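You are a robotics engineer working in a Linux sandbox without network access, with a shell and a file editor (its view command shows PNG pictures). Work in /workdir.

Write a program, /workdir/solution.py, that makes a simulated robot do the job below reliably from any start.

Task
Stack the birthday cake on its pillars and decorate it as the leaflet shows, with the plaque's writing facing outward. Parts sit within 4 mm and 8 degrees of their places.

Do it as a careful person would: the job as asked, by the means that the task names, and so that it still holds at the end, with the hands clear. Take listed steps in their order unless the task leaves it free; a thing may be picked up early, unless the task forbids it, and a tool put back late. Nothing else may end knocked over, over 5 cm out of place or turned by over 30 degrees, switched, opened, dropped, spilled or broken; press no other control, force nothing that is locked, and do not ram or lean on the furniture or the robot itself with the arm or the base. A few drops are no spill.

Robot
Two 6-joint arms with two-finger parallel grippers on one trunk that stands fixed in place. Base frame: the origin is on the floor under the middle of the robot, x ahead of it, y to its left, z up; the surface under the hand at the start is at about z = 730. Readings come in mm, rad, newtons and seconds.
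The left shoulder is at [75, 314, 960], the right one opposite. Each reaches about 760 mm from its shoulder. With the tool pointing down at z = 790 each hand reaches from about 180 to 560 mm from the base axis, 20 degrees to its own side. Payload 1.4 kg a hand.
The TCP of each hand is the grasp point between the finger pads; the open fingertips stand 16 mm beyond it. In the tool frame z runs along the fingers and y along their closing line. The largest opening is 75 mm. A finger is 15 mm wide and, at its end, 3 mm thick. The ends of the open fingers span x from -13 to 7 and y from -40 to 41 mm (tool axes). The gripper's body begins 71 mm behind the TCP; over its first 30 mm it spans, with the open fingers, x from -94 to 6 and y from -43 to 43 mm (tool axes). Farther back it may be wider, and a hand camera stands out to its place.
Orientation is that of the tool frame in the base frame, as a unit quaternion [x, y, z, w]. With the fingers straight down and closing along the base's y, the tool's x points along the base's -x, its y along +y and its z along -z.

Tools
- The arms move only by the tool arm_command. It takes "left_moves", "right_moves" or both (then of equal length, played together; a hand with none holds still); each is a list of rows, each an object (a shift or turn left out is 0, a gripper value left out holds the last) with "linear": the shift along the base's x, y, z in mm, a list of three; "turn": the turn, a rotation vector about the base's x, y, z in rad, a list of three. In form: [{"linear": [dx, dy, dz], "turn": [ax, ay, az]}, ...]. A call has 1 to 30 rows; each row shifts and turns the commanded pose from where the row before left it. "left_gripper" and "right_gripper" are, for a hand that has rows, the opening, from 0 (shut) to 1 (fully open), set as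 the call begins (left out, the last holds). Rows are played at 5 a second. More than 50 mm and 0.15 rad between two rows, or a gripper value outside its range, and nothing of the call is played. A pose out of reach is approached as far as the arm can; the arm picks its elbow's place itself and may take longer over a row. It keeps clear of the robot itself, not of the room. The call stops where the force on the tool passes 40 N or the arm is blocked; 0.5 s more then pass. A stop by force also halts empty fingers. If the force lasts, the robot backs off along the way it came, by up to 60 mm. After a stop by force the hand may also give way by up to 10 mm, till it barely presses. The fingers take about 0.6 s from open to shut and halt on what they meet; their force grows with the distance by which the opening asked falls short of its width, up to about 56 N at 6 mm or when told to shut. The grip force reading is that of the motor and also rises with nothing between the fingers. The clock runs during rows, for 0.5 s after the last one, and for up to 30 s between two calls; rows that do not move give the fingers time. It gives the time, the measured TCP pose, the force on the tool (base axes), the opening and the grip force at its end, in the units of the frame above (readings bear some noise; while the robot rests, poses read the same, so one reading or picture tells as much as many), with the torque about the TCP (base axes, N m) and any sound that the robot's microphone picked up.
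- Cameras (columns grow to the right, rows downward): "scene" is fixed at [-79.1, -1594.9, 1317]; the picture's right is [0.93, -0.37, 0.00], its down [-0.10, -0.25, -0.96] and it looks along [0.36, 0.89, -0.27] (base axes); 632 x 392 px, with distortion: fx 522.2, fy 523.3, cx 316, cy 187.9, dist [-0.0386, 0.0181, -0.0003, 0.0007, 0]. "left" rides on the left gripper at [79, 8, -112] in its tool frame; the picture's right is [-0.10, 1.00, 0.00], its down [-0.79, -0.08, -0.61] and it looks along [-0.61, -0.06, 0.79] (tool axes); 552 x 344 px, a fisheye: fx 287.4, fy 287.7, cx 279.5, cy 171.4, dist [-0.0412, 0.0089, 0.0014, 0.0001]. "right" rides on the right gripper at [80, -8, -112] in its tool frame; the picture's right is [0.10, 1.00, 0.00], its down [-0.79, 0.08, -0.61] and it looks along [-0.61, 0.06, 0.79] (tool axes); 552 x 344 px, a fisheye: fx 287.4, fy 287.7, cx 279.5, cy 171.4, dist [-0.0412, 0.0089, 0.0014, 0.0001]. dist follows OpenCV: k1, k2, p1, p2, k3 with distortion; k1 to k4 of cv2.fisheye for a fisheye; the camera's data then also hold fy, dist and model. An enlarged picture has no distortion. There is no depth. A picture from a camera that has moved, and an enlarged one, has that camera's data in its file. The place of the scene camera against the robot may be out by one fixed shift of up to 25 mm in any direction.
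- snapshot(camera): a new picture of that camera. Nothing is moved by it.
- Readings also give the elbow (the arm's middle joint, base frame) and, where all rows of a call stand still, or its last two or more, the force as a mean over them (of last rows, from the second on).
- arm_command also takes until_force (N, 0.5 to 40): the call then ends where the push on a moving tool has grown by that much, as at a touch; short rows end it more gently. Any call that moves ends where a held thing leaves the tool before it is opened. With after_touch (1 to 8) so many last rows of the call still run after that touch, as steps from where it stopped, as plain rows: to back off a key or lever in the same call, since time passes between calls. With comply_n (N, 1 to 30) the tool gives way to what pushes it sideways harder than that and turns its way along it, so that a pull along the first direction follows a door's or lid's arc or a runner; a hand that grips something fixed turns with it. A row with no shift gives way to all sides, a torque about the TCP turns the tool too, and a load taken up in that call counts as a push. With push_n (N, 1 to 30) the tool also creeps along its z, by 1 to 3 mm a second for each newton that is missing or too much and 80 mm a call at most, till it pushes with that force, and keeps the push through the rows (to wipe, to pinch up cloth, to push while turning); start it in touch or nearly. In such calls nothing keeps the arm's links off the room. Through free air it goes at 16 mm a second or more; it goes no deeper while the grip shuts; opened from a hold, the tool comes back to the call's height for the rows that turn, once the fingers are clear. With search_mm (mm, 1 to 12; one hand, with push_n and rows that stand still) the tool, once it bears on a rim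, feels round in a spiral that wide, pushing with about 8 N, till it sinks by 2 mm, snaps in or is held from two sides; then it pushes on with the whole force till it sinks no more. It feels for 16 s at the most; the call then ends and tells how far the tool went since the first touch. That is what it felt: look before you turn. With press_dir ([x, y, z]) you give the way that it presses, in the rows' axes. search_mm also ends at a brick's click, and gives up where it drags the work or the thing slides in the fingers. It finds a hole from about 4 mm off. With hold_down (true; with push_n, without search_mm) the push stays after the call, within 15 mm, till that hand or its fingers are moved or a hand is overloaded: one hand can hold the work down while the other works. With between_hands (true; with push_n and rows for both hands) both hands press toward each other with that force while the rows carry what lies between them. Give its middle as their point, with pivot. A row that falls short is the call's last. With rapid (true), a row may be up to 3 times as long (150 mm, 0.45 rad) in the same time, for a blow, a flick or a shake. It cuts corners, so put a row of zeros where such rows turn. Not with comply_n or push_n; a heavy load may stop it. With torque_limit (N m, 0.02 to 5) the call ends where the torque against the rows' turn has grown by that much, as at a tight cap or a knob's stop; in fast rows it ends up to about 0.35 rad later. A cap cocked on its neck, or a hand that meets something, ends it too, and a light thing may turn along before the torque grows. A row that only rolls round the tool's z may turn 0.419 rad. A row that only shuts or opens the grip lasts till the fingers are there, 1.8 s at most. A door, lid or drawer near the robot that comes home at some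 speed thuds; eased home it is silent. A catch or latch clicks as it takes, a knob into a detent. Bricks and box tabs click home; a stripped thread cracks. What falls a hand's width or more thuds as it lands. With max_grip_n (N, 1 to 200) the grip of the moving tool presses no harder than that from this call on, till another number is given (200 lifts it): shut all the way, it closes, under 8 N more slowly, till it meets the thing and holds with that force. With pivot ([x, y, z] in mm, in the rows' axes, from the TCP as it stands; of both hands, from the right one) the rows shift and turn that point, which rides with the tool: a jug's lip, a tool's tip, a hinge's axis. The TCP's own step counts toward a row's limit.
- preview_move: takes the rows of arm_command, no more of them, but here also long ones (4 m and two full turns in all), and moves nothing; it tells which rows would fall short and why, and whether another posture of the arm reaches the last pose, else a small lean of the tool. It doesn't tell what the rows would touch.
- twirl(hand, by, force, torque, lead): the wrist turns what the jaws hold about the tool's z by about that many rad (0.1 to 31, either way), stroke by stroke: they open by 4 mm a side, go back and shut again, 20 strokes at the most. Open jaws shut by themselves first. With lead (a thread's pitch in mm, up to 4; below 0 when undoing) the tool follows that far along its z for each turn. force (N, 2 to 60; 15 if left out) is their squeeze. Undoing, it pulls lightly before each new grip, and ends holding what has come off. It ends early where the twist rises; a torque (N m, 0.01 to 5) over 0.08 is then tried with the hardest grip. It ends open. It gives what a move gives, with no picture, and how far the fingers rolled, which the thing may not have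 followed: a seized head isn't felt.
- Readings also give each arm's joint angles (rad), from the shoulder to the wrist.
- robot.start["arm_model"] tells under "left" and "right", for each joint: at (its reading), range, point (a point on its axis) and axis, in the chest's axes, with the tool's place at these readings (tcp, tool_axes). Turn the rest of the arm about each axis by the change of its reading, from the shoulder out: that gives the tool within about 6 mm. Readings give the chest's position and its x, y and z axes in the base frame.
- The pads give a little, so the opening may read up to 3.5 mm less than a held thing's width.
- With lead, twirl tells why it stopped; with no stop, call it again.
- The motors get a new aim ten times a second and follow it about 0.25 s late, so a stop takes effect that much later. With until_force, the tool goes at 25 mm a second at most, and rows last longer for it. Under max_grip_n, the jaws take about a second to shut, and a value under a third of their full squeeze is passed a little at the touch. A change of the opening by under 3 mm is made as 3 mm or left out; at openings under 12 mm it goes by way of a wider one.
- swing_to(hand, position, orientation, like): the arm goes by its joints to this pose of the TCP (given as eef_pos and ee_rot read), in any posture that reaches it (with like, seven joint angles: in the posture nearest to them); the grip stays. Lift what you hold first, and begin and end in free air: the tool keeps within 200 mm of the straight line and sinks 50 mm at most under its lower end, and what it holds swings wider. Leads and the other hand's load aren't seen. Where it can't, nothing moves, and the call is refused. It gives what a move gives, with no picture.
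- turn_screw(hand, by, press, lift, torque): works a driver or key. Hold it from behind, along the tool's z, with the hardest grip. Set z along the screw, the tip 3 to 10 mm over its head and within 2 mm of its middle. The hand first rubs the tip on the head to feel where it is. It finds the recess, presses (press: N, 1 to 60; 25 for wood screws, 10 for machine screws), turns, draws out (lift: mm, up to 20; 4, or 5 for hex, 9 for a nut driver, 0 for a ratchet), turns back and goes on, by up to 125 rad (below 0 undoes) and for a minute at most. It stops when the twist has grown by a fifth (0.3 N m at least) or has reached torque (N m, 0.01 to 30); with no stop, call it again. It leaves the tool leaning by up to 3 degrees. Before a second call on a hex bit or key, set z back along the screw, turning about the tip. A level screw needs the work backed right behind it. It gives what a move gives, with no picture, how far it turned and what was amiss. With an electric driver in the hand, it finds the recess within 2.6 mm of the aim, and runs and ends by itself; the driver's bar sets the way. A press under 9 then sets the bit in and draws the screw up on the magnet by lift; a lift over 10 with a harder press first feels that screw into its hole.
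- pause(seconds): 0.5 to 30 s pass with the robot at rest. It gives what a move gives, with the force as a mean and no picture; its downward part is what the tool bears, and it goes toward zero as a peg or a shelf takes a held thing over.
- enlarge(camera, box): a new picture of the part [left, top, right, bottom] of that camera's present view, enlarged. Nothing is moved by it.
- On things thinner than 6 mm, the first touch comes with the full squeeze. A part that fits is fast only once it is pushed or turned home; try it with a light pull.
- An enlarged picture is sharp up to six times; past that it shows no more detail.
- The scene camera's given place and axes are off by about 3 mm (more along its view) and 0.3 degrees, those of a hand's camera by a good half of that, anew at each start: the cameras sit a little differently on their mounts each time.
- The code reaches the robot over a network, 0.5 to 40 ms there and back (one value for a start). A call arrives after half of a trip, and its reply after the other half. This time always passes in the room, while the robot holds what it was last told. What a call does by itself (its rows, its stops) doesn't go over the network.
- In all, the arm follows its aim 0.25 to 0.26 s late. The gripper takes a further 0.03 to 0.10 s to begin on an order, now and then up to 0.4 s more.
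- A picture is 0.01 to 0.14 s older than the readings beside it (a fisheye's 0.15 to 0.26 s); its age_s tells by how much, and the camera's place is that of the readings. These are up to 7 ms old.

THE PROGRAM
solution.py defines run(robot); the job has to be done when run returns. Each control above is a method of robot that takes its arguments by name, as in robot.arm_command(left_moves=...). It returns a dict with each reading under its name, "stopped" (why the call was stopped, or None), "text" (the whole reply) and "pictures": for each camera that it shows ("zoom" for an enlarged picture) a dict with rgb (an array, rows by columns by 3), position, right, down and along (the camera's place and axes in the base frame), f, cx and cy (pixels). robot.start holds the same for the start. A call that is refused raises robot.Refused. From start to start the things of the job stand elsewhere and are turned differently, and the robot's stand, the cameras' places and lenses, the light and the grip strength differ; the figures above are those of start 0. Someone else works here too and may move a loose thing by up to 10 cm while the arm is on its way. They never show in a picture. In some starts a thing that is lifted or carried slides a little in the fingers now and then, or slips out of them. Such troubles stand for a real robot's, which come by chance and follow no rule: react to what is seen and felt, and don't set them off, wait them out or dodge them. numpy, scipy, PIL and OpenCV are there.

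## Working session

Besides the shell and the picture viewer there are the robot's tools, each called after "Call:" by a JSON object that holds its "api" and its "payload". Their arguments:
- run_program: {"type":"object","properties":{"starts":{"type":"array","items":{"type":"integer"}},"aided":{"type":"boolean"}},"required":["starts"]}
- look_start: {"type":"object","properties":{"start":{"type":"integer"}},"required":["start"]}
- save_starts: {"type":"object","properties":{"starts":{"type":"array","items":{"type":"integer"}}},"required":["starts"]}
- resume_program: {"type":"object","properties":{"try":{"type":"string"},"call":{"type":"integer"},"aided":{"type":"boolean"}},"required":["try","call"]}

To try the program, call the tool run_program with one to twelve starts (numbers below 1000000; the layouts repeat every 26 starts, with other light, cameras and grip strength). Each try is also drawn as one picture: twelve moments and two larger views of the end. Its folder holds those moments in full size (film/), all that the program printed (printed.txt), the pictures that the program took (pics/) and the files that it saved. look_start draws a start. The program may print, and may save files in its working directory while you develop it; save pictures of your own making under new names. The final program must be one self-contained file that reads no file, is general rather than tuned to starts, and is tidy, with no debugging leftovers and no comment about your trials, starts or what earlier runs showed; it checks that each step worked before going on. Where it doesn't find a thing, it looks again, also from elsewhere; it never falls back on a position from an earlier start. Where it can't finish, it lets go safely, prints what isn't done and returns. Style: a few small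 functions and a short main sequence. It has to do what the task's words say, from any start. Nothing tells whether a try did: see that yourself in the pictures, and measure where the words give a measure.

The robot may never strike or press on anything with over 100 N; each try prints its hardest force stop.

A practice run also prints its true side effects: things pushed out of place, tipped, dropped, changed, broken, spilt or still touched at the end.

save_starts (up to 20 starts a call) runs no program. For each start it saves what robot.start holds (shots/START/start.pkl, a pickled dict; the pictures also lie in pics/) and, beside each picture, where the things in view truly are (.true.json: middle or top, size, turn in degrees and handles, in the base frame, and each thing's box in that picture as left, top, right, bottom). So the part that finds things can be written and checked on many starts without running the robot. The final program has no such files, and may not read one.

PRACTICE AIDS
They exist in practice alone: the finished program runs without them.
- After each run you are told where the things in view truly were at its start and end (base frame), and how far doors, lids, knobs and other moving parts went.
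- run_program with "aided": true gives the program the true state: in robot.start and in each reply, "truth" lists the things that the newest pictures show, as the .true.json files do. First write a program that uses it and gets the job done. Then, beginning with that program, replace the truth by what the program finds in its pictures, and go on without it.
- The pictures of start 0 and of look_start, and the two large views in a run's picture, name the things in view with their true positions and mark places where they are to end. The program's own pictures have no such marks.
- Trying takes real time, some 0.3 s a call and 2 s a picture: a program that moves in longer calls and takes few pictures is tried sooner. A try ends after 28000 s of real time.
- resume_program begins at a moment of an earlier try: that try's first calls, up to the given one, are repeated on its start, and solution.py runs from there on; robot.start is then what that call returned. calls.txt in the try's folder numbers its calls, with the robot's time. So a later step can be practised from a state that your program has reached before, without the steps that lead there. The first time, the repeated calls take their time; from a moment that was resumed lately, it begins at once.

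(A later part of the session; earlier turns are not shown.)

```bash
cd /workdir; cat src/1_base.py src/2_arm.py
```

```text
import collections
import contextlib
import itertools

import cv2
import numpy as np
from scipy import ndimage
from scipy.spatial import ConvexHull
from scipy.spatial.transform import Rotation

UP = np.array([0.0, 0.0, 1.0])
inv, norm = np.linalg.inv, np.linalg.norm


class Trouble(Exception):
    """A step did not work."""


# ---------------------------------------------------------------- geometry

def rot(vector):
    return cv2.Rodrigues(np.asarray(vector, float))[0]


def rotvec(R):
    return Rotation.from_matrix(R).as_rotvec()


def frame(p=(0, 0, 0), R=np.eye(3)):
    T = np.eye(4)
    T[:3, :3], T[:3, 3] = R, p
    return T


def apply(T, X):
    return np.asarray(X, float) @ T[:3, :3].T + T[:3, 3]


def polar(radius, degrees, z=0.0):
    return np.array([radius * np.cos(np.radians(degrees)), radius * np.sin(np.radians(degrees)), z])


def pointing(azimuth, pitch, roll=0.0):
    """Tool axes: fingers pitched up from straight down toward the azimuth (degrees)."""
    return Rotation.from_euler("ZYZ", [azimuth, 180 - pitch, roll], degrees=True).as_matrix()


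def raised(T, height):
    return frame(UP * height) @ T


def between(A, B, s):
    return frame(A[:3, 3] + s * (B[:3, 3] - A[:3, 3]), rot(s * rotvec(B[:3, :3] @ A[:3, :3].T)) @ A[:3, :3])


def difference(A, B):
    """Shift and turn that take pose B to pose A."""
    return np.r_[A[:3, 3] - B[:3, 3], rotvec(A[:3, :3] @ B[:3, :3].T)]


class Belief:
    """Kalman state shared by the arms' joint errors and the poses of all things."""

    def __init__(self):
        self.x, self.P = np.zeros(0), np.zeros((0, 0))

    def add(self, sigma):
        index = len(self.x) + np.arange(len(sigma))
        self.x, self.P = np.pad(self.x, (0, len(sigma))), np.pad(self.P, (0, len(sigma)))
        self.reset(index, sigma)
        return index

    def reset(self, index, sigma):
        self.x[index], self.P[index], self.P[:, index] = 0, 0, 0
        self.loosen(index, sigma)

    def loosen(self, index, sigma, keep=np.ones(6)):
        self.x[index] *= keep
        self.P[index] *= keep[:, None]
        self.P[:, index] *= keep
        self.P[index, index] += np.square(sigma)

    def save(self):
        return self.x.copy(), self.P.copy()

    def restore(self, state):
        self.x, self.P = state[0].copy(), state[1].copy()

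    def update(self, prior, H, residual, weight):
        """One pass of an iterated update; `prior` is the state before the first pass."""
        x, P = prior
        self.P = np.linalg.solve(np.eye(len(x)) + P @ (H.T * weight) @ H, P)
        self.x = x + self.P @ (H.T @ (weight * (residual + H @ (self.x - x))))


class Solid:
    """A convex piece of a thing. Its colour tells its outline in a picture, true to `sigma` mm."""

    def __init__(self, points, colour=None, sigma=0.3):
        self.points, self.colour, self.sigma = np.asarray(points, float), colour, sigma
        self.centre = self.points.mean(0)
        self.radius = norm(self.points - self.centre, axis=1).max()
        self.planes = None
        if np.ptp(self.points, axis=0).min() > 0:
            self.planes = np.unique(ConvexHull(self.points).equations.round(4), axis=0)

    def distance(self, X):
        return (X @ self.planes[:, :3].T + self.planes[:, 3]).max(-1)

    def hides(self, eye, X, margin):
        """Which sight lines from the eye to the points X pass through this solid?"""
        length = norm(X - eye, axis=1)
        start = self.planes[:, :3] @ eye + self.planes[:, 3] - margin
        slope = (X - eye) @ self.planes[:, :3].T / length[:, None] + 1e-12
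        enter = np.where(slope < 0, -start / slope, 0).max(1)
        leave = np.where(slope > 0, -start / slope, np.inf).min(1)
        return (enter < leave) & (leave > 0) & (enter < length - 4 * margin)


def lathe(profile, centre=(0, 0, 0)):
    """Points of a round body from (height, radius) pairs."""
    angles = np.linspace(0, 360, 20 + int(max(r for _, r in profile) / 2), endpoint=False)
    rings = [ring for a, b in zip(profile, profile[1:]) for ring in np.linspace(a, b, int(abs(a[0] - b[0]) / 20) + 2)[1:]]
    return np.array([polar(r, a, z) + centre for z, r in profile[:1] + rings for a in angles])


def box(x, y, z):
    return np.array(list(itertools.product(x, y, z)), float)


def wire(*corners):
    """Points along the edges of the convex body with these corners."""
    corners = np.concatenate(corners)
    edges = {pair for face in ConvexHull(corners).simplices for pair in itertools.combinations(sorted(face), 2)}
    return np.concatenate([np.linspace(corners[a], corners[b], int(norm(corners[a] - corners[b]) / 12) + 2) for a, b in edges])


class Thing:
    """A rigid body whose pose on its parent (a thing, an arm or the room) is part of the belief.

    Its marks (point, colour, radius) are the spots by which it is found in a picture.
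    """

    def __init__(self, belief, name, solids=(), marks=()):
        self.belief, self.name, self.solids, self.marks = belief, name, list(solids), list(marks)
        self.index = belief.add([0] * 6)
        self.parent, self.base = None, np.eye(4)

    def put(self, parent, base, sigma):
        self.parent, self.base = parent, base
        self.belief.reset(self.index, sigma)
        return self

    def local(self):
        x = self.belief.x[self.index]
        return self.base @ frame(x[:3], rot(x[3:]))

    def pose(self):
        return self.parent.pose() @ self.local() if self.parent else self.local()

    def twists(self):
        """How each state moves the body: velocity at the base origin above, spin below."""
        J = self.parent.twists() if self.parent else np.zeros((6, len(self.belief.x)))
        T = self.pose()
        axes = (T @ inv(self.local()) @ self.base)[:3, :3]
        J[:3, self.index[:3]], J[3:, self.index[3:]] = axes, axes
        J[:3, self.index[3:]] = np.cross(T[:3, 3], axes.T).T
        return J


# ---------------------------------------------------------------- arms

def finger(side):
    tip, knee = box([-9, 4], [0, 3], [16.5]), box([-35], [0, 14], [-25])
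    pieces = wire(tip, knee, box([-35, 7], [0, 27], [-55])), wire(knee, box([-94, 7], [0, 27], [-55, -71]))
    return [Solid(piece * [1, side, 1]) for piece in pieces]


def palm():
    return [Solid(wire(box([-94, 6], [-45, 45], [-60, -101]))), Solid(lathe([(-101, 36), (-205, 38)], (-44, 0, 0)))]


def camera_on_stalk():
    return [Solid(wire(box([-10], [-10, 10], [-122, -145]), box([72, 108], [-25, 25], [-113, -147])))]


class Arm:
    """One arm. Its poses are true ones: the readings plus the joint errors that the pictures show."""

    OFFSET = np.array([14, 55, 55, 55, 35, 40]) / 1000
    STIFFNESS = np.array([80, 80, 80, 10, 10, 10]) * 1000
    DRIFT = np.array([4, 4, 5, 7, 7, 8]) / 1000
    NOISE = np.array([1.5, 3.5, 6, 3.5, 3, 3]) / 1000
    USED = [0, 1, 3, 4, 5, 6]

    def __init__(self, robot, side, belief):
        self.robot, self.side, self.belief = robot, side, belief
        model, chest = robot.start["arm_model"][side], np.array(robot.start["chest position"])
        self.zero, self.range, self.points, self.axes = (np.array(model[key])[self.USED]
                                                         for key in ("at", "range", "point", "axis"))
        self.points, self.axes = self.points + chest, self.axes / norm(self.axes, axis=1)[:, None]
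        self.rest = frame(model["tcp"] + chest, Rotation.from_matrix(np.array(model["tool_axes"]).T).as_matrix())
        self.offset, self.drift = belief.add(self.OFFSET), belief.add(self.DRIFT)
        H = np.zeros((3, len(belief.x)))
        H[:, self.offset] = self.jacobian(self.zero)[:3]
        belief.update(belief.save(), H, np.zeros(3), np.full(3, 1 / 5 ** 2))  # the fingertips are read to a few mm
        self.camera = Thing(belief, "camera", camera_on_stalk()).put(self, np.eye(4), [1.2] * 3 + [0.002] * 3)
        self.body = [Thing(belief, "hand", solids).put(self, np.eye(4), [0] * 6)
                     for solids in (finger(1), finger(-1), palm())]
        self.sag, self.play = np.zeros(6), np.array([9, 25, 17, 17, 14, 16]) / 1000
        self.q = self.zero
        self.read(robot.start)
        self.synchronise()

    def chain(self, q):
        R, t, points, axes = np.eye(3), np.zeros(3), [], []
        for point, axis, angle in zip(self.points, self.axes, q - self.zero):
            points.append(R @ point + t)
            axes.append(R @ axis)
            turn = rot(axis * angle)
            t, R = t + R @ (point - turn @ point), R @ turn
        return frame(t, R) @ self.rest, np.array(points), np.array(axes)

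    def fk(self, q):
        return self.chain(q)[0]

    def jacobian(self, q, at=None):
        T, points, axes = self.chain(q)
        return np.r_[np.cross(axes, (T[:3, 3] if at is None else at) - points).T, axes.T]

    def error(self):
        return self.belief.x[self.offset] + self.belief.x[self.drift]

    def pose(self):
        return self.fk(self.q + self.error())

    def twists(self):
        J = np.zeros((6, len(self.belief.x)))
        J[:, self.offset] = J[:, self.drift] = self.jacobian(self.q + self.error(), np.zeros(3))
        return J

    def joints(self, T, seed=None):
        """The joint readings that put the tool at T, or None if it is out of reach."""
        weight, error = np.array([1, 1, 1, 200, 200, 200]), self.error()
        q = self.q if seed is None else seed
        for _ in range(25):
            miss = weight * difference(T, self.fk(q + error))
            if norm(miss) < 0.05:
                return q if np.all((q > self.range[:, 0] + 0.06) & (q < self.range[:, 1] - 0.06)) and q[2] < 2.7 else None
            J = weight[:, None] * self.jacobian(q + error)
            step = np.linalg.solve(J.T @ J + 10 * np.eye(6), J.T @ miss)
            q = q + step * min(1, 0.4 / np.abs(step).max())
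            q[2] = max(q[2], 0.45)
        return None

    def posture(self, T):
        """The joint readings for T, wherever the arm is now."""
        return self.joints(T, np.array([np.radians(self.azimuth(T[:3, 3])), 0.5, 1.3, 0.9, 1.57, 0]))

    def read(self, reply):
        get = lambda key: np.array(reply[f"{self.side}_{key}"])
        q, weight = get("joint angles")[self.USED], np.array([4, 4, 4, 700, 700, 700])
        miss = difference(frame(get("eef_pos"), Rotation.from_quat(get("ee_rot")).as_matrix()), self.fk(q))
        J = weight[:, None] * self.jacobian(q)
        q = q + np.linalg.solve(J.T @ J + 1e6 * np.eye(6), J.T @ (weight * miss))
        keep = np.exp(-np.abs(q - self.q) / 0.2)
        self.belief.loosen(self.drift, self.DRIFT * np.sqrt(1 - keep ** 2), keep)
        self.q, self.width, self.force = q, float(get("gripper_width")), get("wrist_force")
        self.body[0].base, self.body[1].base = frame([0, self.width / 2, 0]), frame([0, -self.width / 2, 0])

    def azimuth(self, point):
        """The direction from this arm's base to the point, in degrees."""
        return np.degrees(np.arctan2(*(point[:2] - self.points[0, :2])[::-1]))

    def synchronise(self):
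        """Make the commanded pose the present one."""
        self.command, T = self.q, self.fk(self.q)
        with contextlib.suppress(self.robot.Refused):
            self.read(self.robot.swing_to(hand=self.side, position=T[:3, 3].tolist(),
                                          orientation=Rotation.from_matrix(T[:3, :3]).as_quat().tolist()))

    def send(self, commands, **options):
        rows, last = [], self.fk(self.command)
        for T in map(self.fk, commands):
            step, last = difference(T, last), T
            n = int(max(norm(step[:3]) / 49, norm(step[3:]) / 0.145)) + 1
            rows += [{"linear": (step[:3] / n).tolist(), "turn": (step[3:] / n).tolist()}] * n
        self.command = commands[-1]
        for start in range(0, len(rows), 30):
            reply = self.robot.arm_command(**{f"{self.side}_moves": rows[start:start + 30]}, **options)
            self.read(reply)
            if reply["stopped"] or "out of reach" in reply["text"]:
                self.synchronise()
                raise Trouble(f"the {self.side} arm was stopped ({reply['stopped'] or 'out of reach'})")

    def follow(self, path, learn=True):
        """Lead the joints through a path, each one ahead by its friction's dead band, which is learnt."""
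        commands, last, lag, start = [], self.q, self.command - self.q, self.q
        for q in path:
            way = np.sign(q - last) * (np.abs(q - last) > 3e-4)
            wanted = self.sag + way * self.play
            new = np.where(way * (wanted - lag) > 0, wanted, lag)
            if np.abs(new - lag).max() > 0.01:
                commands.append(last + lag + 0.8 * (new - lag))
            commands.append(q + new)
            last, lag = q, new
        self.send(commands + commands[-1:] * 2)
        if learn:
            surprise = np.clip(self.command - self.q - self.sag - way * self.play, -0.012, 0.012)
            pulled = (way * (self.q - start) > 0.002) | (way * surprise > 0)
            self.sag = self.sag + 0.2 * surprise * pulled
            self.play = self.play + 0.12 * way * surprise * pulled

    def line(self, poses, step, q=None):
        """Joint readings along straight lines through the poses, or None if that is out of reach."""
        q = self.q if q is None else q
        path, T = [], self.fk(q + self.error())
        for goal in poses:
            gap = difference(goal, T)
            n = int(max(norm(gap[:3]) / step, norm(gap[3:]) / 0.12)) + 1
            for s in np.arange(1, n + 1) / n:
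                q = self.joints(between(T, goal, s), q)
                if q is None:
                    return None
                path.append(q)
            T = goal
        return path

    def move(self, *poses, step=35.0, learn=True):
        path = self.line(poses, step)
        if path is None:
            raise Trouble(f"the {self.side} arm cannot reach")
        if len(path) > 1:
            path.insert(-1, 0.25 * path[-2] + 0.75 * path[-1])
        self.follow(path, learn)

    def nudge(self, goal, point, weight=(1, 1, 0.5, 40, 40, 15), learn=True):
        """One fine step toward the goal, by those joints that gain more than their scatter costs.

        `point` (tool frame) is the spot that counts. Returns False if no step would help.
        """
        T = self.pose()
        miss = weight * difference(goal @ frame(point), T @ frame(point))
        J = np.array(weight)[:, None] * self.jacobian(self.q + self.error(), apply(T, point))
        side, best = np.sign(self.command - self.q - self.sag), (miss @ miss, np.zeros(6))
        for used in itertools.product([0, 1], repeat=6):
            step = np.linalg.solve((J * used).T @ (J * used) + 60 * np.eye(6), (J * used).T @ miss)
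            scatter = used * self.NOISE * np.where(step * side < 0, 1.2, 0.8) * norm(J, axis=0)
            cost = norm(J @ step - miss) ** 2 + scatter @ scatter
            if cost < best[0] - 1e-6:
                best = cost, step
        if best[1].any():
            n = int(norm(miss[:3]) / 3) + 1
            self.follow([self.q + best[1] * k / n for k in range(1, n + 1)], learn)
        return best[1].any()

    def settle(self, goal, point=(0, 0, 0), tries=4, **options):
        for _ in range(tries):
            if not self.nudge(goal, point, **options):
                return

    def load(self, point):
        """The force with which the tool pushes at that point of it, told by how far the joints trail."""
        J = self.jacobian(self.q + self.error(), apply(self.pose(), point))[:3]
        return np.linalg.lstsq((J / self.STIFFNESS / self.play).T, (self.command - self.q - self.sag) / self.play)[0]

    def strain(self, goal, point, force):
        """Aim at the goal with the joints led so far ahead that the tool exerts the force there."""
        q = self.joints(goal)
        if q is None:
            raise Trouble(f"the {self.side} arm cannot reach")
        J = self.jacobian(q + self.error(), apply(goal, point))[:3]
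        self.send(np.linspace(self.command, q + self.sag + J.T @ force / self.STIFFNESS, 5)[1:])

    def grip(self, width, force=200):
        self.send([self.command] * 4, **{f"{self.side}_gripper": min(width / 75, 1.0)}, max_grip_n=force)
```

```bash
cd /workdir; cat src/3_vision.py src/4_models.py
```

```text
# ---------------------------------------------------------------- vision

# Weights on log red, green and blue that make a colour stand out, and the contrast to expect of it.
COLOURS = {"pink": ((1, -2, 1), 0.8), "yellow": ((0, 1, -1), 0.7), "blue": ((-1, 0, 1), 0.8),
           "white": ((-1.075, -0.06, 0.985), 0.2), "dark": ((-0.5, -0.4, -0.1), 0.4), "light": ((0.5, 0.4, 0.1), 0.25)}


class View:
    """A picture from a hand camera, whole or enlarged round a point; valid while that arm rests."""

    def __init__(self, arm, point=None, half=None):
        self.arm = arm
        arm.belief.loosen(arm.drift, [0.0008] * 6)
        if point is None:
            self.take(arm.robot.snapshot(camera=arm.side)["pictures"][arm.side])
        else:
            self.take(arm.robot.start["pictures"][arm.side], arm.zero)
            size = np.clip(half * self.f[0] / norm(point - self.pose()[:3, 3]), 35, 150)
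            centre = np.clip(self.project(point), size, np.array(self.log.shape[1::-1]) - size)
            corners = [int(v) for v in (*(centre - size), *(centre + size))]
            self.take(arm.robot.enlarge(camera=arm.side, box=corners)["pictures"]["zoom"])

    def take(self, picture, q=None):
        self.log = np.log(cv2.GaussianBlur(picture["rgb"].astype(np.float32), (0, 0), 0.8) + 8)
        self.f = np.array([picture["f"], picture.get("fy", picture["f"])])
        self.c, self.dist = np.array([picture["cx"], picture["cy"]]), picture.get("dist")
        axes = Rotation.from_matrix(np.array([picture[k] for k in ("right", "down", "along")]).T).as_matrix()
        self.on_tool = inv(self.arm.fk(self.arm.q if q is None else q)) @ frame(picture["position"], axes)

    def pose(self):
        return self.arm.camera.pose() @ self.on_tool

    def project(self, X, pose=None):
        X = apply(inv(self.pose() if pose is None else pose), X)
        if self.dist is None:
            return X[..., :2] / np.maximum(X[..., 2:], 1) * self.f + self.c
        r = norm(X[..., :2], axis=-1, keepdims=True) + 1e-9
        angle = np.arctan2(r, X[..., 2:])
        return X[..., :2] / r * angle * np.polyval([*self.dist[::-1], 1], angle ** 2) * self.f + self.c

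    def channel(self, colour):
        weights, contrast = COLOURS[colour]
        return self.log @ np.float32(weights) / contrast

    def inside(self, uv):
        framed = np.all((uv > 3) & (uv < np.array(self.log.shape[1::-1]) - 4), -1)
        return framed if self.dist is None else framed & (norm(uv - self.c, axis=-1) < 285)

    def spots(self, colour, radius):
        """How much each pixel looks like the middle of a spot of that colour and size."""
        image = cv2.GaussianBlur(self.channel(colour), (0, 0), 0.35 * radius)
        ring = [cv2.warpAffine(image, np.c_[np.eye(2), polar(1.8 * radius + 1, angle)[:2]], image.shape[::-1],
                               borderMode=cv2.BORDER_REPLICATE) for angle in range(0, 360, 30)]
        spots = image - np.sort(ring, axis=0)[-3 if colour == "dark" else -5]
        for thing in self.arm.body[:2]:
            for solid in thing.solids:
                uv = self.project(apply(thing.pose(), solid.points))
                cv2.fillConvexPoly(spots, cv2.convexHull(np.int32(np.clip(uv, -9999, 9999))), 0)
        return spots


def hidden(eye, X, things, owners=None, margin=1.0):
    """Which of the points X do the things hide from the eye? No point is hidden by its owner."""
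    result = np.zeros(len(X), bool)
    rays = (X - eye) / norm(X - eye, axis=1)[:, None]
    for thing in things:
        back = inv(thing.pose())
        for solid in (s for s in thing.solids if s.planes is not None):
            near = norm(np.cross(rays, apply(thing.pose(), solid.centre) - eye), axis=1) < solid.radius + margin
            if owners is not None:
                near &= owners != id(solid) + id(thing)
            if near.any():
                result[near] |= solid.hides(apply(back, eye), apply(back, X[near]), margin)
    return result


def outlines(view, things, obstacles):
    """Points on the visible outlines of the things: (thing, solid, local points, normals in the picture)."""
    found, pose = [], view.pose()
    for thing in things:
        T = thing.pose()
        for solid in (s for s in thing.solids if s.colour):
            uv = view.project(apply(T, solid.points), pose)
            if not view.inside(uv).any() or apply(inv(pose) @ T, solid.points)[:, 2].min() < 10:
                continue
            hull = cv2.convexHull(np.float32(uv), returnPoints=False).ravel()
            sides = np.roll(uv[hull], -1, 0) - uv[hull]
            ends = np.r_[0, np.cumsum(norm(sides, axis=1) + 1e-9)]
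            along = np.linspace(0, ends[-1], int(np.clip(ends[-1] / 5, 10, 70)), endpoint=False)
            k = np.searchsorted(ends, along, "right") - 1
            share = ((along - ends[k]) / np.diff(ends)[k])[:, None]
            points = (1 - share) * solid.points[hull[k]] + share * solid.points[np.roll(hull, -1)[k]]
            normals = sides[k] @ [[0, -1], [1, 0]] / np.diff(ends)[k, None]
            found.append((thing, solid, points, normals))
    if not found:
        return []
    X = np.concatenate([apply(thing.pose(), points) for thing, _, points, _ in found])
    owners = np.concatenate([[id(solid) + id(thing)] * len(points) for thing, solid, points, _ in found])
    seen = view.inside(view.project(X)) & ~hidden(pose[:3, 3], X, obstacles, owners)
    seen = np.split(seen, np.cumsum([len(item[2]) for item in found]))
    return [(t, s, p[keep], n[keep]) for (t, s, p, n), keep in zip(found, seen) if keep.sum() > 2]


def sensitivity(view, thing, X, normals):
    """How the states move the points' pixels along the normals; also their pixels and pixels per mm."""
    pose = view.pose()
    uv, *moved = view.project(X + np.r_[np.zeros((1, 3)), np.eye(3)][:, None] * 0.01, pose)
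    g = ((moved - uv) * normals).sum(-1).T / 0.01
    return np.c_[g, np.cross(X, g)] @ (thing.twists() - view.arm.camera.twists()), uv, norm(g, axis=1)


def find_edges(image, uv, normals, reach, span):
    """Along each normal, the offset at which the image falls most, and by how much it falls."""
    steps = np.linspace(-1, 1, 31)
    offsets = steps * reach[:, None]
    before, after = (ndimage.map_coordinates(
        image, (uv[:, None] + (offsets + side * span[:, None])[..., None] * normals[:, None]).transpose(2, 0, 1)[::-1],
        order=1, mode="nearest") for side in (-1, 1))
    fall, rows = before - after, np.arange(len(uv))
    peaks = (fall[:, 1:-1] >= fall[:, :-2]) & (fall[:, 1:-1] >= fall[:, 2:])
    k = (np.clip(fall[:, 1:-1], 0, 0.8) * peaks * (1 - 0.7 * steps[1:-1] ** 2)).argmax(1) + 1
    a, b, c = fall[rows, k - 1], fall[rows, k], fall[rows, k + 1]
    fine = np.clip(0.5 * (a - c) / np.minimum(a - 2 * b + c, -1e-6), -0.5, 0.5)
    return offsets[rows, k] + fine * reach / 15, b * peaks[rows, k - 1]


def track(view, things, obstacles, prior, widest=7.0):
    """Fit the belief to the outlines in a picture. Returns the share of each thing's outline that fits."""
    belief = view.arm.belief
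    P, images = belief.P, {colour: view.channel(colour) for colour in COLOURS}
    for number, narrowing in enumerate([1, 0.7, 0.45, 0.3, 0.15, 0, 0]):
        if number % 2 == 0:
            samples = outlines(view, things, obstacles)
        rows, fits = [], {}
        for thing, solid, points, normals in samples:
            H, uv, scale = sensitivity(view, thing, apply(thing.pose(), points), normals)
            sigma = np.hypot(solid.sigma * scale, 0.3)
            doubt = np.minimum(3 * np.sqrt(np.abs((H @ P * H).sum(1))), widest * scale)
            reach = narrowing * doubt + 3 * sigma + 1
            offset, fall = find_edges(images[solid.colour], uv, normals, reach, np.maximum(1.2, reach / 12))
            trust = np.clip(4 * fall - 0.5, 0, 1) / (1 + (2.5 * offset / reach) ** 2) ** (1 + (narrowing < 0.4))
            rows.append((H, offset, trust / sigma ** 2 * min(1, 8 / len(uv))))
            fits.setdefault(thing, []).extend((fall > 0.2) & (np.abs(offset) < 2 * sigma + 0.3))
        if rows:
            belief.update(prior, *(np.concatenate(column) for column in zip(*rows)))
    return {thing: np.mean(fit) for thing, fit in fits.items() if len(fit) > 12}


def landmarks(view, group):
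    """The group's marks in a picture: (thing, its point, map of likely middles, pixels per mm)."""
    found, maps = [], {}
    for thing in group:
        for point, colour, radius in thing.marks:
            scale = view.f[0] / norm(apply(thing.pose(), point) - view.pose()[:3, 3])
            key = colour, 1.25 ** round(np.log(np.clip(radius * scale, 2, 50)) / np.log(1.25))
            if key not in maps:
                maps[key] = view.spots(*key)
            found.append((thing, point, maps[key], scale))
    return found


def search(view, marks, middle, span, swing):
    """Try the marks at all shifts and turns about the middle; yields the likeliest motions."""
    grid = np.arange(-span, span + 1, 5.0)
    shifts, turns = box(grid, grid, [0]), [rot(UP * angle) for angle in np.arange(-swing, swing + 0.01, 0.07)]
    score = 0
    for thing, point, spots, scale in marks:
        spots = ndimage.maximum_filter(np.clip(spots, 0, 0.5), int(8 * scale) | 1)
        spots = cv2.GaussianBlur(spots, (0, 0), 2.5 * scale)
        X = middle + np.array([R @ (apply(thing.pose(), point) - middle) for R in turns])
        uv = view.project(X[:, None] + shifts)
        score += view.inside(uv) * ndimage.map_coordinates(spots, uv.transpose(2, 0, 1)[::-1], order=1)
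    for _ in range(5):
        turn, shift = np.unravel_index(score.argmax(), score.shape)
        yield frame(middle + shifts[shift], turns[turn]) @ frame(-middle)
        score[max(turn - 3, 0):turn + 4, norm(shifts - shifts[shift], axis=1) < 15] = 0


def align(view, marks, prior, motion):
    """Fit the belief coarsely to the marks, first seeking them where the motion takes them.

    Returns the share of the marks that were met.
    """
    for reach in (10, 8, 5, 4):
        met = []
        for thing, point, spots, scale in marks:
            guess, size = view.project(apply(motion @ thing.pose(), point)), int(reach * scale) + 2
            if view.inside(guess):
                patch = cv2.getRectSubPix(spots, (2 * size + 1,) * 2, guess)
                offset = np.array(np.unravel_index(patch.argmax(), patch.shape))[::-1] - size
                if patch.max() > 0.1 and norm(offset) < size - 0.5:
                    met.append((thing, point, guess + offset, 1 / (0.5 + 4 * scale ** 2 + 0.1 * offset @ offset)))
        for _ in range(3 if met else 0):
            rows = []
            for thing, point, spot, weight in met:
                H, uv, _ = sensitivity(view, thing, apply(thing.pose(), [point, point]), np.eye(2))
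                rows.append((H, spot - uv[0], np.full(2, weight)))
            view.arm.belief.update(prior, *(np.concatenate(column) for column in zip(*rows)))
        motion = np.eye(4)
    return len(met) / len(marks)


# ---------------------------------------------------------------- the things
# A tier's frame lies in the middle of its top; a part's frame is where it meets the surface that it stands in.

TABLE = 730.0
PILLAR_SEATS = [polar(50, angle) for angle in (0, 120, -120)]
ROSE_SEATS = {"pink": [polar(94, angle) for angle in (-60, 60, -140, 140)],
              "yellow": [polar(94, angle) for angle in (-20, 20, -100, 100)]}
PLAQUE_SEAT = polar(92, 180)
CANDLE_SEATS = [polar(42, angle) for angle in (-60, 0, -120, 60, 180, 120)]
TRAY = (["pink rose", "yellow rose"] * 2 + ["yellow rose", "pink rose", "yellow rose", "pink rose", "crown"]
        + ["candle"] * 6)
LOST, NUDGED, SEATED = [70, 70, 0.4, 0, 0, 0.3], [1, 1, 0, 0, 0, 0.006], [0.3, 0.3, 0.2, 0.008, 0.008, 0.01]
PILLAR_HEIGHT, PLATE_TOP, PLATE_BOTTOM = 63.0, -55.5, -59.0


def holes(seats, bore, rim):
    """Outlines and marks of chamfered holes in the icing."""
    return ([Solid(lathe([(z, radius)], seat), colour, 0.25) for seat in seats
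             for z, radius, colour in ((0, rim, "white"), (-1, bore, "dark"))], [(seat, "dark", rim - 0.5) for seat in seats])


def large_tier():
    roses, pillars = holes(ROSE_SEATS["pink"] + ROSE_SEATS["yellow"], 3.5, 4.7), holes(PILLAR_SEATS, 5.4, 6.5)
    body = [Solid(lathe([(0, 111), (-2, 116), (-7, 118), (-55, 118)]), "white", 1.0),
            Solid(lathe([(-55, 119), (-78, 123)])), Solid(lathe([(-78, 140), (-90, 140)])),
            Solid(box([-3.5, 3.5], [-20.75, 20.75], [0]) + PLAQUE_SEAT, "dark", 0.25)]
    return body + roses[0] + pillars[0], roses[1] + pillars[1]


def small_tier():
    candles, centre = holes(CANDLE_SEATS, 2.8, 4.0), holes([np.zeros(3)], 3.5, 4.7)
    body = [Solid(lathe([(0, 56.6), (-2, 61), (-6, 62.6), (-35, 62.6)]), "white", 1.0),
            Solid(lathe([(-35, 63), (PLATE_TOP, 67)])), Solid(lathe([(PLATE_TOP, 84), (PLATE_BOTTOM, 84)]), "white", 0.5),
            *(Solid(lathe([(-74, 3), (-71, 6), (PLATE_BOTTOM, 6)], seat), "white") for seat in PILLAR_SEATS)]
    return body + candles[0] + centre[0], candles[1] + centre[1]


def pin(length, radius):
    return Solid(lathe([(-length, 0.4 * radius), (0.8 * radius - length, radius), (0, radius)]), "white", 0.25)


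def pillar():
    profiles = [(0, 12.5), (4, 12.5), (5, 11.5)], [(5, 10.5), (47, 10.5)], [(47, 12.5), (61.5, 12.5), (63, 11)]
    socket = Solid(lathe([(PILLAR_HEIGHT, 7)]), "dark")
    return ([pin(42, 5), *(Solid(lathe(profile), "white") for profile in profiles), socket],
            [(UP * PILLAR_HEIGHT, "dark", 5.5), (UP * 58, "white", 13), (UP * 5, "white", 13)])


def plaque():
    corners = [np.r_[x, (polar(6, angle)[:2] + [20, 11]) * [sy, sz] + [0, 17]]
               for x in (-2.5, 2.5) for sy in (-1, 1) for sz in (-1, 1) for angle in range(0, 91, 30)]
    return [Solid(box([-2.5, 2.5], [-19.5, 19.5], [-12, 0]), "dark"), Solid(corners, "dark")], []


def rose(colour):
    head = lathe([(0, 8), (3, 13), (9, 16.5), (16, 16.5), (21, 9)])
    return [pin(23, 3), Solid(head, colour, 0.9), Solid(lathe([(21.5, 3.2)]), "light", 0.2)], [(UP * 12, colour, 14)]


def crown():
    return ([pin(23, 3), Solid(lathe([(0, 14), (22, 14)]), "yellow"), Solid(lathe([(22, 14), (32, 15.5)]))],
            [(UP * 14, "yellow", 14)])


def candle():
    return ([pin(19, 2.3), Solid(lathe([(0, 7.5), (9, 7.5)]), "blue"), Solid(lathe([(9, 4), (50, 4), (55, 0.8)]), "blue"),
             Solid(lathe([(55, 0.6), (60, 0.6)]))], [(UP * 5, "blue", 6)])


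# How each part is held: grip height, opening, width between the pads, squeeze, length of its pin, hand pitches.
Hold = collections.namedtuple("Hold", "height opening width force pin pitches")
HOLDS = {"pillar": Hold(47, 45, 24.2, 25, 42, (25, 30, 20, 35, 40, 45, 50, 55)),
         "plaque": Hold(26, 72, 50.4, 15, 12, (25, 20, 30, 35, 40, 45)),
         "pink rose": Hold(17, 48, 30, 15, 23, (25, 20, 30, 15, 35)),
         "yellow rose": Hold(17, 48, 30, 15, 23, (25, 20, 30, 15, 35)),
         "crown": Hold(19, 46, 27.8, 15, 23, (30, 35, 25, 40, 45, 20)),
         "candle": Hold(30, 24, 6.4, 25, 19, (30, 35, 25, 40, 45, 20))}
```

```bash
cd /workdir; cat src/5_world.py src/6_parts.py; cat /tmp/drag.py; cat tools/log.py tools/dev.py
```

```text
# ---------------------------------------------------------------- the bench

class Bench:
    """Both arms and all things, at first with only a rough idea of where these stand."""

    def __init__(self, robot):
        self.belief = Belief()
        self.left, self.right = Arm(robot, "left", self.belief), Arm(robot, "right", self.belief)
        self.things, self.found = [], set()
        furniture = [box([150, 1200], [-900, 700], [TABLE, 690]), box([-150, 150], [-440, 440], [820, 900])]
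        self.room = self.add("room", ([Solid(piece) for piece in furniture], []), None, (0, 0, 0), [0] * 6)
        self.cake = self.add("large tier", large_tier(), None, (610, -10, TABLE + 90), LOST)
        self.stand = self.add("stand", ([Solid(lathe([(0, 63), (-55, 63)]))], []), None, (520, -270, TABLE + 55), LOST)
        self.tier = self.add("small tier", small_tier(), self.stand, -PLATE_BOTTOM * UP, SEATED)
        self.block = self.add("block", ([Solid(box([-57, 57], [-58, 58], [0, -49]))], []), None, (480, -450, TABLE + 49), LOST)
        self.pillars = [self.add("pillar", pillar(), self.block, (x, y, 0), SEATED) for x, y in ((-28, -30), (28, 30), (28, -30))]
        self.plaque = self.add("plaque", plaque(), self.block, (-28, 30, 2), SEATED)
        self.tray = self.add("tray", ([Solid(box([-76, 76], [-130, 130], [0, -31.5]))], []), None, (510, 290, TABLE + 31.5), LOST)
        models = {"pink rose": rose("pink"), "yellow rose": rose("yellow"), "crown": crown(), "candle": candle()}
        for k, name in enumerate(TRAY):
            self.add(name, models[name], self.tray, (50.7 * (k // 5 - 1), 52 * (2 - k % 5), 0), SEATED)
        self.found.add(self.room)

    def add(self, name, model, parent, place, sigma):
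        self.things.append(Thing(self.belief, name, *model).put(parent, frame(place), sigma))
        return self.things[-1]

    def group(self, root):
        """The thing and all that stands on it."""
        return [root] + [member for thing in self.things if thing.parent is root for member in self.group(thing)]

    def standing(self, *but):
        return [thing for root in self.found for thing in self.group(root) if thing not in but]

    def obstacles(self):
        return self.standing() + [thing for arm in (self.left, self.right) for thing in arm.body + self.group(arm)[1:]]


class Clearance:
    """Tells how far a hand, with its arm and its load, would be from the things round it."""

    def __init__(self, bench, arm, width=None, but=(), load=()):
        other = bench.left if arm is bench.right else bench.right
        self.things = bench.standing(*but) + other.body + [other.camera] + bench.group(other)[1:]
        self.arm, self.around = arm, [(s, t.pose()) for t in self.things for s in t.solids if s.planes is not None]
        self.centres = np.array([apply(T, solid.centre) for solid, T in self.around])
        self.radii = np.array([solid.radius for solid, _ in self.around])
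        half = (arm.width if width is None else width) / 2
        self.hand = [(s, frame([0, y, 0])) for t, y in zip(arm.body + [arm.camera], (half, -half, 0, 0)) for s in t.solids]
        self.hand += [(s, inv(arm.pose()) @ t.pose()) for t in load for s in t.solids if s.planes is not None]

    def at(self, q, most=30.0):
        T, joints, _ = self.arm.chain(q + self.arm.error())
        links, gap = np.r_[np.linspace(joints[4], joints[3], 3), np.linspace(joints[3], joints[2], 6)[1:]], most
        for solid, pose in ((solid, T @ on_tool) for solid, on_tool in self.hand):
            for k in np.flatnonzero(norm(self.centres - apply(pose, solid.centre), axis=1) < self.radii + solid.radius + gap):
                other, relative = self.around[k][0], inv(self.around[k][1]) @ pose
                gap = min(gap, other.distance(apply(relative, solid.points)).min(),
                          solid.distance(apply(inv(relative), other.points)).min())
        for k in np.flatnonzero(norm(self.centres - links[:, None], axis=2).min(0) < self.radii + 45 + gap):
            gap = min(gap, self.around[k][0].distance(apply(inv(self.around[k][1]), links)).min() - 45)
        return gap

    def along(self, path, most=30.0):
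        return -np.inf if path is None else min(self.at(q, most) for q in path)


def travel(bench, arm, goal):
    """Take the hand to the goal by the lowest arch that is clear of everything."""
    room, start = Clearance(bench, arm, load=bench.group(arm)[1:]), arm.pose()
    ends = [arm.q, arm.posture(goal)]
    if ends[1] is None:
        raise Trouble(f"the {arm.side} arm cannot reach")
    wanted, best = min(22.0, room.along(ends) - 1), (-np.inf, None)
    for height in [0, *np.arange(min(start[2, 3], goal[2, 3]) + 25, 1150, 25)]:
        poses = [raised(T, height - T[2, 3]) for T in (start, goal) if height > T[2, 3] + 5] + [goal]
        path = arm.line(poses, 25)
        if path is not None:
            middle = [q for q in path if min(norm(arm.fk(q)[:2, 3] - arm.fk(end)[:2, 3]) for end in ends) > 20]
            gap = min(room.along(path) + 22 - wanted, room.along(middle) if middle else 30)
            best = max(best, (gap, poses), key=lambda item: item[0])
            if gap >= 22:
                break
    if best[0] < 8:
        raise Trouble(f"no clear way for the {arm.side} arm")
    arm.move(*best[1])


def park(bench, arm):
    side = 1 if arm is bench.left else -1
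    travel(bench, arm, frame([270, 430 * side, 990], pointing(30 * side, 5)))


def look(bench, arm, things, point=None, half=None):
    """Take a picture and fit the belief to these things in it. Returns how well each one fits."""
    return track(View(arm, point, half), things, bench.obstacles(), bench.belief.save())


def viewpoint(point, azimuth, pitch, distance, lean=22):
    """The tool pose from which the hand's camera sees the point in the free half of its picture."""
    R = pointing(azimuth, pitch)
    return frame(point - R @ (distance * rot([0, -np.radians(lean), 0])[:, 2] + [79, 0, -112]), R)


def recognise(bench, view, root, span=150):
    """Seek a thing, with all that stands on it, anywhere near its believed place in the picture."""
    group, prior = bench.group(root), bench.belief.save()
    marks, swing = landmarks(view, group), 0.63 if root in (bench.tray, bench.block) else 0.42
    for motion in search(view, marks, root.pose()[:3, 3], span, swing):
        if align(view, marks, prior, motion) > 0.6:
            fits = track(view, group, set(bench.obstacles() + group), prior)
            if fits and np.mean(list(fits.values())) > 0.45:
                return True
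        bench.belief.restore(prior)
    return False


def find(bench, arm, root):
    """Find a thing afresh, looking from one place after another."""
    root.put(None, root.pose(), LOST)
    middle = root.pose()[:3, 3]
    for shift in ([0, 0, 0], [-90, 0, 0], [80, 0, 0], [0, 90, 0], [0, -90, 0]):
        point = middle + shift
        for pitch in (15, 25, 35):
            pose = viewpoint(point, arm.azimuth(point), pitch, 400)
            if arm.posture(pose) is not None:
                travel(bench, arm, pose)
                if recognise(bench, View(arm), root):
                    bench.found.add(root)
                    return
                break
    raise Trouble(f"the {root.name} was not found")


# ---------------------------------------------------------------- placing parts

def root_of(thing):
    return root_of(thing.parent) if isinstance(thing.parent, Thing) else thing


def watch(bench, arm, root, point, half):
    """Look at a thing and what stands on it, and at the hand's load. Returns how well each fits."""
    for part in bench.group(arm)[1:]:
        bench.belief.loosen(part.index, [0.3, 0.1, 0.3, 0.004, 0.01, 0.004])
    return look(bench, arm, bench.group(root) + bench.group(arm)[1:], point, half)


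def approach(bench, arm, thing, pose):
    """Go to pose(), a pose near the thing, and make sure that the thing still stands where it was."""
    root = root_of(thing)
    for _ in range(3):
        travel(bench, arm, pose())
        bench.belief.loosen(root.index, NUDGED)
        prior = bench.belief.save()
        fits = watch(bench, arm, root, thing.pose()[:3, 3], 110)
        if np.mean([fit for other, fit in fits.items() if root_of(other) is root] or [0]) > 0.45:
            return
        bench.belief.restore(prior)
        find(bench, arm, root)
    raise Trouble(f"the {thing.name} is not to be seen")


def rate(bench, arm, room, pose, rise, sights):
    """How good a tool pose is, from `rise` above it down to it: by its clearance and its view of the sights."""
    q = arm.posture(raised(pose, rise))
    path = None if q is None else arm.line([pose], 25, q)
    if path is None or min(q[2], path[-1][2]) < 0.55:
        return -np.inf
    eye = apply(pose, [80, 0, -112])
    blind = hidden(eye, np.array(sights), room.things, margin=3.0).sum()
    turned = abs(path[-1][5]) + 2 * abs(path[-1][4] - np.pi / 2)
    return room.along([q] + path, 12.0) - 3 * blind - turned


def choose(bench, arm, part, support, seat):
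    """The hand's pitch and its azimuths for taking the part and for setting it in."""
    hold = HOLDS[part.name]
    room, best = Clearance(bench, arm, hold.opening, but=[part]), (-np.inf,)
    for pitch in hold.pitches:
        ends = []
        for T in (part.pose(), support.pose() @ frame(seat)):
            point, yaw = T[:3, 3], np.degrees(np.arctan2(T[1, 0], T[0, 0]))
            azimuths = [yaw] if part is bench.plaque else arm.azimuth(point) + np.arange(-75, 76, 15)
            ends.append(max((rate(bench, arm, room, frame(point + UP * hold.height, pointing(azimuth, pitch)),
                                  hold.pin + 25, [point + UP * 4]), azimuth) for azimuth in azimuths))
        best = max(best, (min(ends[0][0], ends[1][0]), pitch, ends[0][1], ends[1][1]))
        if best[0] > 9:
            break
    print('  choose', part.name, np.round(best, 1))
    if best[0] < 0:
        raise Trouble(f"no way to bring the {part.name} to its place")
    return best[1:]


def grasp(bench, arm, part, azimuth, pitch, force):
    """Shut the fingers on a standing part; from then on the part belongs to the hand."""
    hold, root = HOLDS[part.name], root_of(part)
    pose = lambda height: frame(apply(part.pose(), UP * hold.height) + UP * height, pointing(azimuth, pitch))
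    top = max(solid.points[:, 2].max() for solid in part.solids) - hold.height + 22
    arm.grip(hold.opening)
    approach(bench, arm, part, lambda: pose(top + 25))
    arm.move(pose(top + 5), step=10)
    watch(bench, arm, root, pose(0)[:3, 3], 60)
    arm.settle(pose(top), tries=2)
    arm.move(pose(8), step=8)
    arm.nudge(pose(3), (0, 0, 0))
    watch(bench, arm, root, pose(0)[:3, 3], 50)
    arm.settle(pose(0), tries=3)
    print('  grasp err', difference(arm.pose(), pose(0))[:3])
    arm.grip(0, force)
    arm.grip(0, force)
    print('  width', arm.width)
    if abs(arm.width - hold.width) > 4:
        raise Trouble(f"the {part.name} is not in the fingers")
    on_tool = inv(arm.pose()) @ part.pose()
    on_tool[1, 3] -= apply(on_tool, UP * hold.height)[1]
    part.put(arm, on_tool, [0.7, 0.3, 0.7, 0.01, 0.02, 0.02])


def draw_out(arm, part):
    start, tip = arm.pose(), apply(part.local(), -UP * HOLDS[part.name].pin)
    arm.nudge(raised(start, 6), tip, learn=False)
    arm.move(raised(start, HOLDS[part.name].pin + 4), step=4, learn=False)
    arm.move(raised(start, HOLDS[part.name].pin + 25), step=12)


def set_in(bench, arm, part, support, seat, azimuth):
    """Bring the held part over its hole, line its pin up and lower it until it sits."""
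    pin, root = HOLDS[part.name].pin, root_of(support)
    place = lambda: support.pose() @ frame(seat)
    tip = lambda: apply(part.local(), -UP * pin)

    def pose(height):
        T = raised(place(), height) @ inv(part.local())
        turn = 0 if part is bench.plaque else np.radians(azimuth) - np.arctan2(-T[0, 1], T[1, 1])
        return raised(place(), height) @ frame(R=rot(UP * turn)) @ inv(part.local())

    def miss():
        return apply(inv(place()) @ part.pose(), -UP * pin)

    bench.belief.loosen(part.index, [1, 0.3, 1, 0.02, 0.05, 0.02])
    approach(bench, arm, support, lambda: pose(pin + 30))
    for _ in range(5):
        arm.move(pose(pin + 14), step=8)
        for height in (10, 6, 4, 3, 3, 3, 3):
            fits = watch(bench, arm, root, place()[:3, 3] + UP * 12, 45)
            print('   hover', miss(), round(fits.get(part, 0), 2), round(fits.get(support, 0), 2))
            if miss()[2] < 5.5 and norm(miss()[:2]) < 1.3:
                break
            arm.nudge(pose(pin + height), tip())
        for depth in (2, 7):
            arm.nudge(pose(pin - depth), tip(), learn=False)
            print('   in', depth, miss())
        watch(bench, arm, root, place()[:3, 3] + UP * 12, 45)
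        print('   seen', miss())
        if miss()[2] < -3:
            break
    else:
        raise Trouble(f"the {part.name} does not find its hole")
    for height in [*np.arange(pin - 15, 3, -8), 0, -2]:
        arm.nudge(pose(height), tip(), learn=False)
        print('   down', height, miss(), arm.load(tip()))
    watch(bench, arm, root, place()[:3, 3] + UP * 12, 45)
    print('   seated', miss() + UP * pin)


def let_go(bench, arm, part, support, seat):
    """Open the fingers, lift the hand off and check that the part sits in its place."""
    arm.strain(arm.pose(), np.zeros(3), np.zeros(3))
    arm.grip(HOLDS[part.name].opening)
    on_support = inv(support.pose()) @ part.pose()
    spin = np.arctan2(on_support[1, 0], on_support[0, 0]) * (part is not bench.plaque)
    part.put(support, frame(seat, rot(UP * spin)), [0.3, 0.3, 1.5, 0.015, 0.015, 0.02])
    top = max(solid.points[:, 2].max() for solid in part.solids) - HOLDS[part.name].height + 30
    arm.move(raised(arm.pose(), top), step=8)
    fits = watch(bench, arm, root_of(support), apply(part.pose(), UP * 15), 60)
    print('  left', round(fits.get(part, 0), 2), bench.belief.x[part.index][:3], np.degrees(bench.belief.x[part.index][3:]))
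def run(robot):
  try:
    bench=Bench(robot); L,R=bench.left,bench.right
    park(bench,L)
    find(bench,R,bench.stand); find(bench,R,bench.cake); find(bench,R,bench.block)
    a=R; part=bench.pillars[0]; seat=PILLAR_SEATS[2]
    pitch,az0,az1=choose(bench,a,part,bench.cake,seat)
    grasp(bench,a,part,az0,pitch,25); draw_out(a,part); set_in(bench,a,part,bench.cake,seat,az1)
    a.grip(0,200); peg=apply(part.local(),-UP*20); T0=a.pose(); p0=apply(T0,peg); u=polar(1,185)
    for k in range(16):
        s=(apply(a.pose(),peg)-p0)@u
        if s>90: break
        F=a.load(peg); F[2]=-1; T=frame(u*(s+12))@T0; a.strain(T,peg,F); d=difference(a.pose()@frame(peg),T@frame(peg))
        print(' s',round(s),'err',d[:3],np.degrees(d[3:]),'load',a.load(peg),'read',a.force)
    print(truth(robot,'large','right'))
    a.strain(a.pose(),peg,np.zeros(3)); a.grip(45); a.move(raised(a.pose(),60),step=8); robot.snapshot(camera='right')
  finally: dump()


# ---- development logging
import pickle as _pickle
np.set_printoptions(precision=1, suppress=True, linewidth=200)
exec_dev = None
SHOTS = []
_track = track
def track(view, things, obstacles, prior, *a, **k):
    fits = _track(view, things, obstacles, prior, *a, **k)
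    if fits:
        im = overlay(view, things, obstacles); n = len(SHOTS)
        SHOTS.append(dict(n=n, side=view.arm.side, f=view.f, c=view.c, dist=view.dist, pose=view.pose(), q=view.arm.q, tool=view.arm.pose(), width=view.arm.width,
                          things=[(t.name, t.pose(), fits.get(t), t in things) for t in obstacles], image=cv2.imencode('.png', np.clip(np.exp(view.log) - 7.5, 0, 255).astype(np.uint8))[1]))
        cv2.putText(im, f"{n} " + " ".join(f"{t.name[:2]}{v:.1f}" for t, v in list(fits.items())[:6]), (4, 16), cv2.FONT_HERSHEY_SIMPLEX, 0.5, (0, 255, 255), 1)
        cv2.imwrite(f"ov_{n:03d}.jpg", im)
    return fits
def dump():
    _pickle.dump(SHOTS, open('shots.pkl', 'wb'))
def truth(robot, name, camera='scene'):
    return [(t['centre'], t['yaw'], t['tilt']) for t in robot.snapshot(camera=camera).get('truth', []) if name in t['name']]
def overlay(view, things, obstacles, scale=1):
    im = np.clip(np.exp(view.log) - 8, 0, 255)
    im = np.ascontiguousarray(np.clip(im[..., ::-1] * min(2.0, 215 / np.percentile(im, 99)), 0, 255).astype(np.uint8))
    if scale != 1: im = cv2.resize(im, None, fx=scale, fy=scale, interpolation=cv2.INTER_CUBIC)
    px = lambda uv: np.int32(np.round(((uv + 0.5) * scale - 0.5) * 16))
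    for t, s, p, n in outlines(view, things, obstacles):
        for uv in view.project(apply(t.pose(), p)): cv2.circle(im, tuple(px(uv)), 10, (0, 255, 0), -1, cv2.LINE_AA, 4)
    return im
```

View /workdir/start0/pics/000_scene.png

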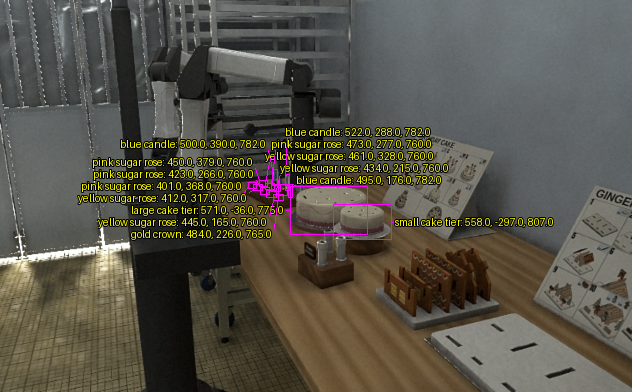

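```bash
cd /workdir; ls runs | tail -30; ls runs/018_start33 | head -80; cat runs/018_start33/printed.txt; cat tools/mont.py; ls shots | head -40
```

```text
005_start2
006_start8
007_start7
008_start2
009_start4
010_start4
011_start4
011_start9
012_start4
013_start4
014_start26
014_start27
014_start28
014_start29
014_start30
014_start31
014_start32
014_start33
014_start34
014_start35
014_start36
014_start37
015_start27
015_start29
015_start32
016_start30
017_start29
017_start34
018_start30
018_start33
calls.txt
film
film.png
ov_000.jpg
ov_001.jpg
ov_002.jpg
ov_003.jpg
ov_004.jpg
ov_005.jpg
ov_006.jpg
ov_007.jpg
ov_008.jpg
ov_009.jpg
ov_010.jpg
ov_011.jpg
ov_012.jpg
ov_013.jpg
ov_014.jpg
ov_015.jpg
ov_016.jpg
ov_017.jpg
ov_018.jpg
ov_019.jpg
ov_020.jpg
ov_021.jpg
ov_022.jpg
pics
printed.txt
shots.pkl
solution.py
  choose pillar [ 11.2  25.  -28.9  25.7]
  grasp err [ 2.9 -1.5 -0.5]
  width 22.3
   hover [ 2.3  2.3 19.8] 0.3 0.51
   hover [ 0.8 -0.4 10. ] 0.23 0.55
   hover [ 0.5 -0.4  9. ] 0.22 0.52
   hover [-3.5 -0.9 -2. ] 0.22 0.57
   hover [-3.2 -1.  -2.7] 0.24 0.63
   hover [-1.3 -0.9 -2.4] 0.19 0.68
   hover [4.3 1.6 9.6] 0.23 0.55
   in 2 [-1.2 -0.4 -0.5]
   in 7 [ 3.7  1.7 -1.5]
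   seen [4.6 1.8 1.2]
   hover [-1.7 -1.5  9.7] 0.25 0.53
   hover [-1.7 -0.7  8. ] 0.24 0.55
   hover [1.5 1.1 9.3] 0.27 0.56
   hover [3.1 0.8 8.4] 0.3 0.53
   hover [ 1.8 -0.1  4.8] 0.19 0.57
   hover [ 0.3 -0.2  4.1] 0.26 0.53
   in 2 [-1.6 -0.2  0.4]
   in 7 [ 0.4 -0.4 -7. ]
   seen [-0.2 -0.5 -6.8]
   down 27 [ -0.6  -0.2 -17.1] [ 0.6  0.6 -2.5]
   down 19 [ -1.7  -0.7 -24.8] [ 0.7  0.6 -2.1]
   down 11 [ -1.4  -0.5 -30.7] [ 0.8  0.6 -2.2]
   down 0 [ -0.9  -0.2 -37.4] [ 1.2  0.8 -3.5]
   down -2 [ -0.6  -0.1 -39.1] [ 1.6  1.  -4.5]
   seated [-1.6 -0.6  4.4]
 s 0 err [11.7  4.5 -3. ] [ 0.6 -1.3  0.3] load [ 1.3  0.9 -2.1] read [2.9 1.9 2.7]
 s 0 err [11.8  4.7 -3. ] [ 0.7 -1.6  0.4] load [ 0.2  0.4 -0.4] read [3.2 1.7 2.2]
 s 0 err [10.2  4.3 -2.7] [ 0.7 -1.5  0.3] load [-0.9 -0.1  0. ] read [ 2.2 -0.5  3. ]
 s 1 err [10.6  3.8 -3. ] [ 0.7 -1.4  0.3] load [-1.9 -0.6 -0.4] read [3.4 0.2 2.6]
 s 2 err [ 9.8  3.6 -2.8] [ 0.6 -1.3  0.3] load [-2.8 -1.  -0.6] read [6.9 3.2 1.9]
 s 4 err [ 9.7  3.2 -2.4] [ 0.7 -1.4  0.4] load [-3.9 -1.5 -0.1] read [4.1 1.3 1.8]
 s 6 err [10.4  3.2 -1.8] [ 0.7 -1.4  0.4] load [-4.7 -1.8 -0.8] read [8.7 3.5 1.6]
 s 8 err [11.4  3.2 -2. ] [ 0.8 -1.5  0.4] load [-5.8 -2.2 -0.4] read [9.9 3.9 0.9]
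 s 8 err [11.   3.4 -2.2] [ 0.8 -1.4  0.4] load [-6.9 -2.7 -0.5] read [10.2  4.3  1.9]
 s 9 err [11.1  3.3 -2.6] [ 0.8 -1.4  0.4] load [-7.9 -3.1 -0.3] read [10.7  4.1  0.7]
 s 9 err [ 7.9  2.1 -2.9] [ 0.5 -1.1  0.5] load [-9.  -3.6  0.4] read [11.4  4.3  1.4]
 s 13 err [-4.6 -4.1 -3.1] [-0.5  1.3  0.5] load [-8.4 -3.2 -1.5] read [11.6  3.9  3.2]
 s 30 err [-9.3 -9.7 -3.5] [-1.2  2.5  0.5] load [-6.9 -2.1 -3.2] read [9.6 3.5 3.7]
 s 52 err [ -3.9 -10.5  -3.4] [-1.3  1.9  0.5] load [-5.7 -0.7 -3.7] read [10.2  2.2  3.9]
 s 69 err [ 6.  -7.3 -3.1] [-0.8  0.1  0.3] load [-5.7  0.3 -2.1] read [8.4 0.5 1.6]
 s 76 err [12.2 -5.7 -3. ] [-0.4 -0.6 -0. ] load [-6.2  1.1 -2.1] read [12.5  0.   2.1]
[([509.0, -56.0, 775.0], -94.0, 0)]
import sys, cv2, numpy as np
def mont(files, cols, out, scale=1.0, labels=None):
    ims=[cv2.imread(f) if isinstance(f,str) else f for f in files]
    ims=[cv2.resize(i,None,fx=scale,fy=scale,interpolation=cv2.INTER_CUBIC if scale>1 else cv2.INTER_AREA) if scale!=1 else i.copy() for i in ims]
    h=max(i.shape[0] for i in ims); w=max(i.shape[1] for i in ims)
    rows=(len(ims)+cols-1)//cols
    M=np.zeros((rows*h,cols*w,3),np.uint8)
    for k,i in enumerate(ims):
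        if labels: cv2.putText(i,str(labels[k]),(5,18),cv2.FONT_HERSHEY_SIMPLEX,0.6,(0,255,255),2)
        M[k//cols*h:k//cols*h+i.shape[0],k%cols*w:k%cols*w+i.shape[1]]=i
    cv2.imwrite(out,M)
if __name__=='__main__':
    mont(sys.argv[4:],int(sys.argv[2]),sys.argv[1],float(sys.argv[3]),[f.split('/')[-1][:-4] for f in sys.argv[4:]])
0
1
10
11
12
13
14
15
16
17
18
19
2
20
21
22
23
24
25
3
4
5
6
7
8
9
```

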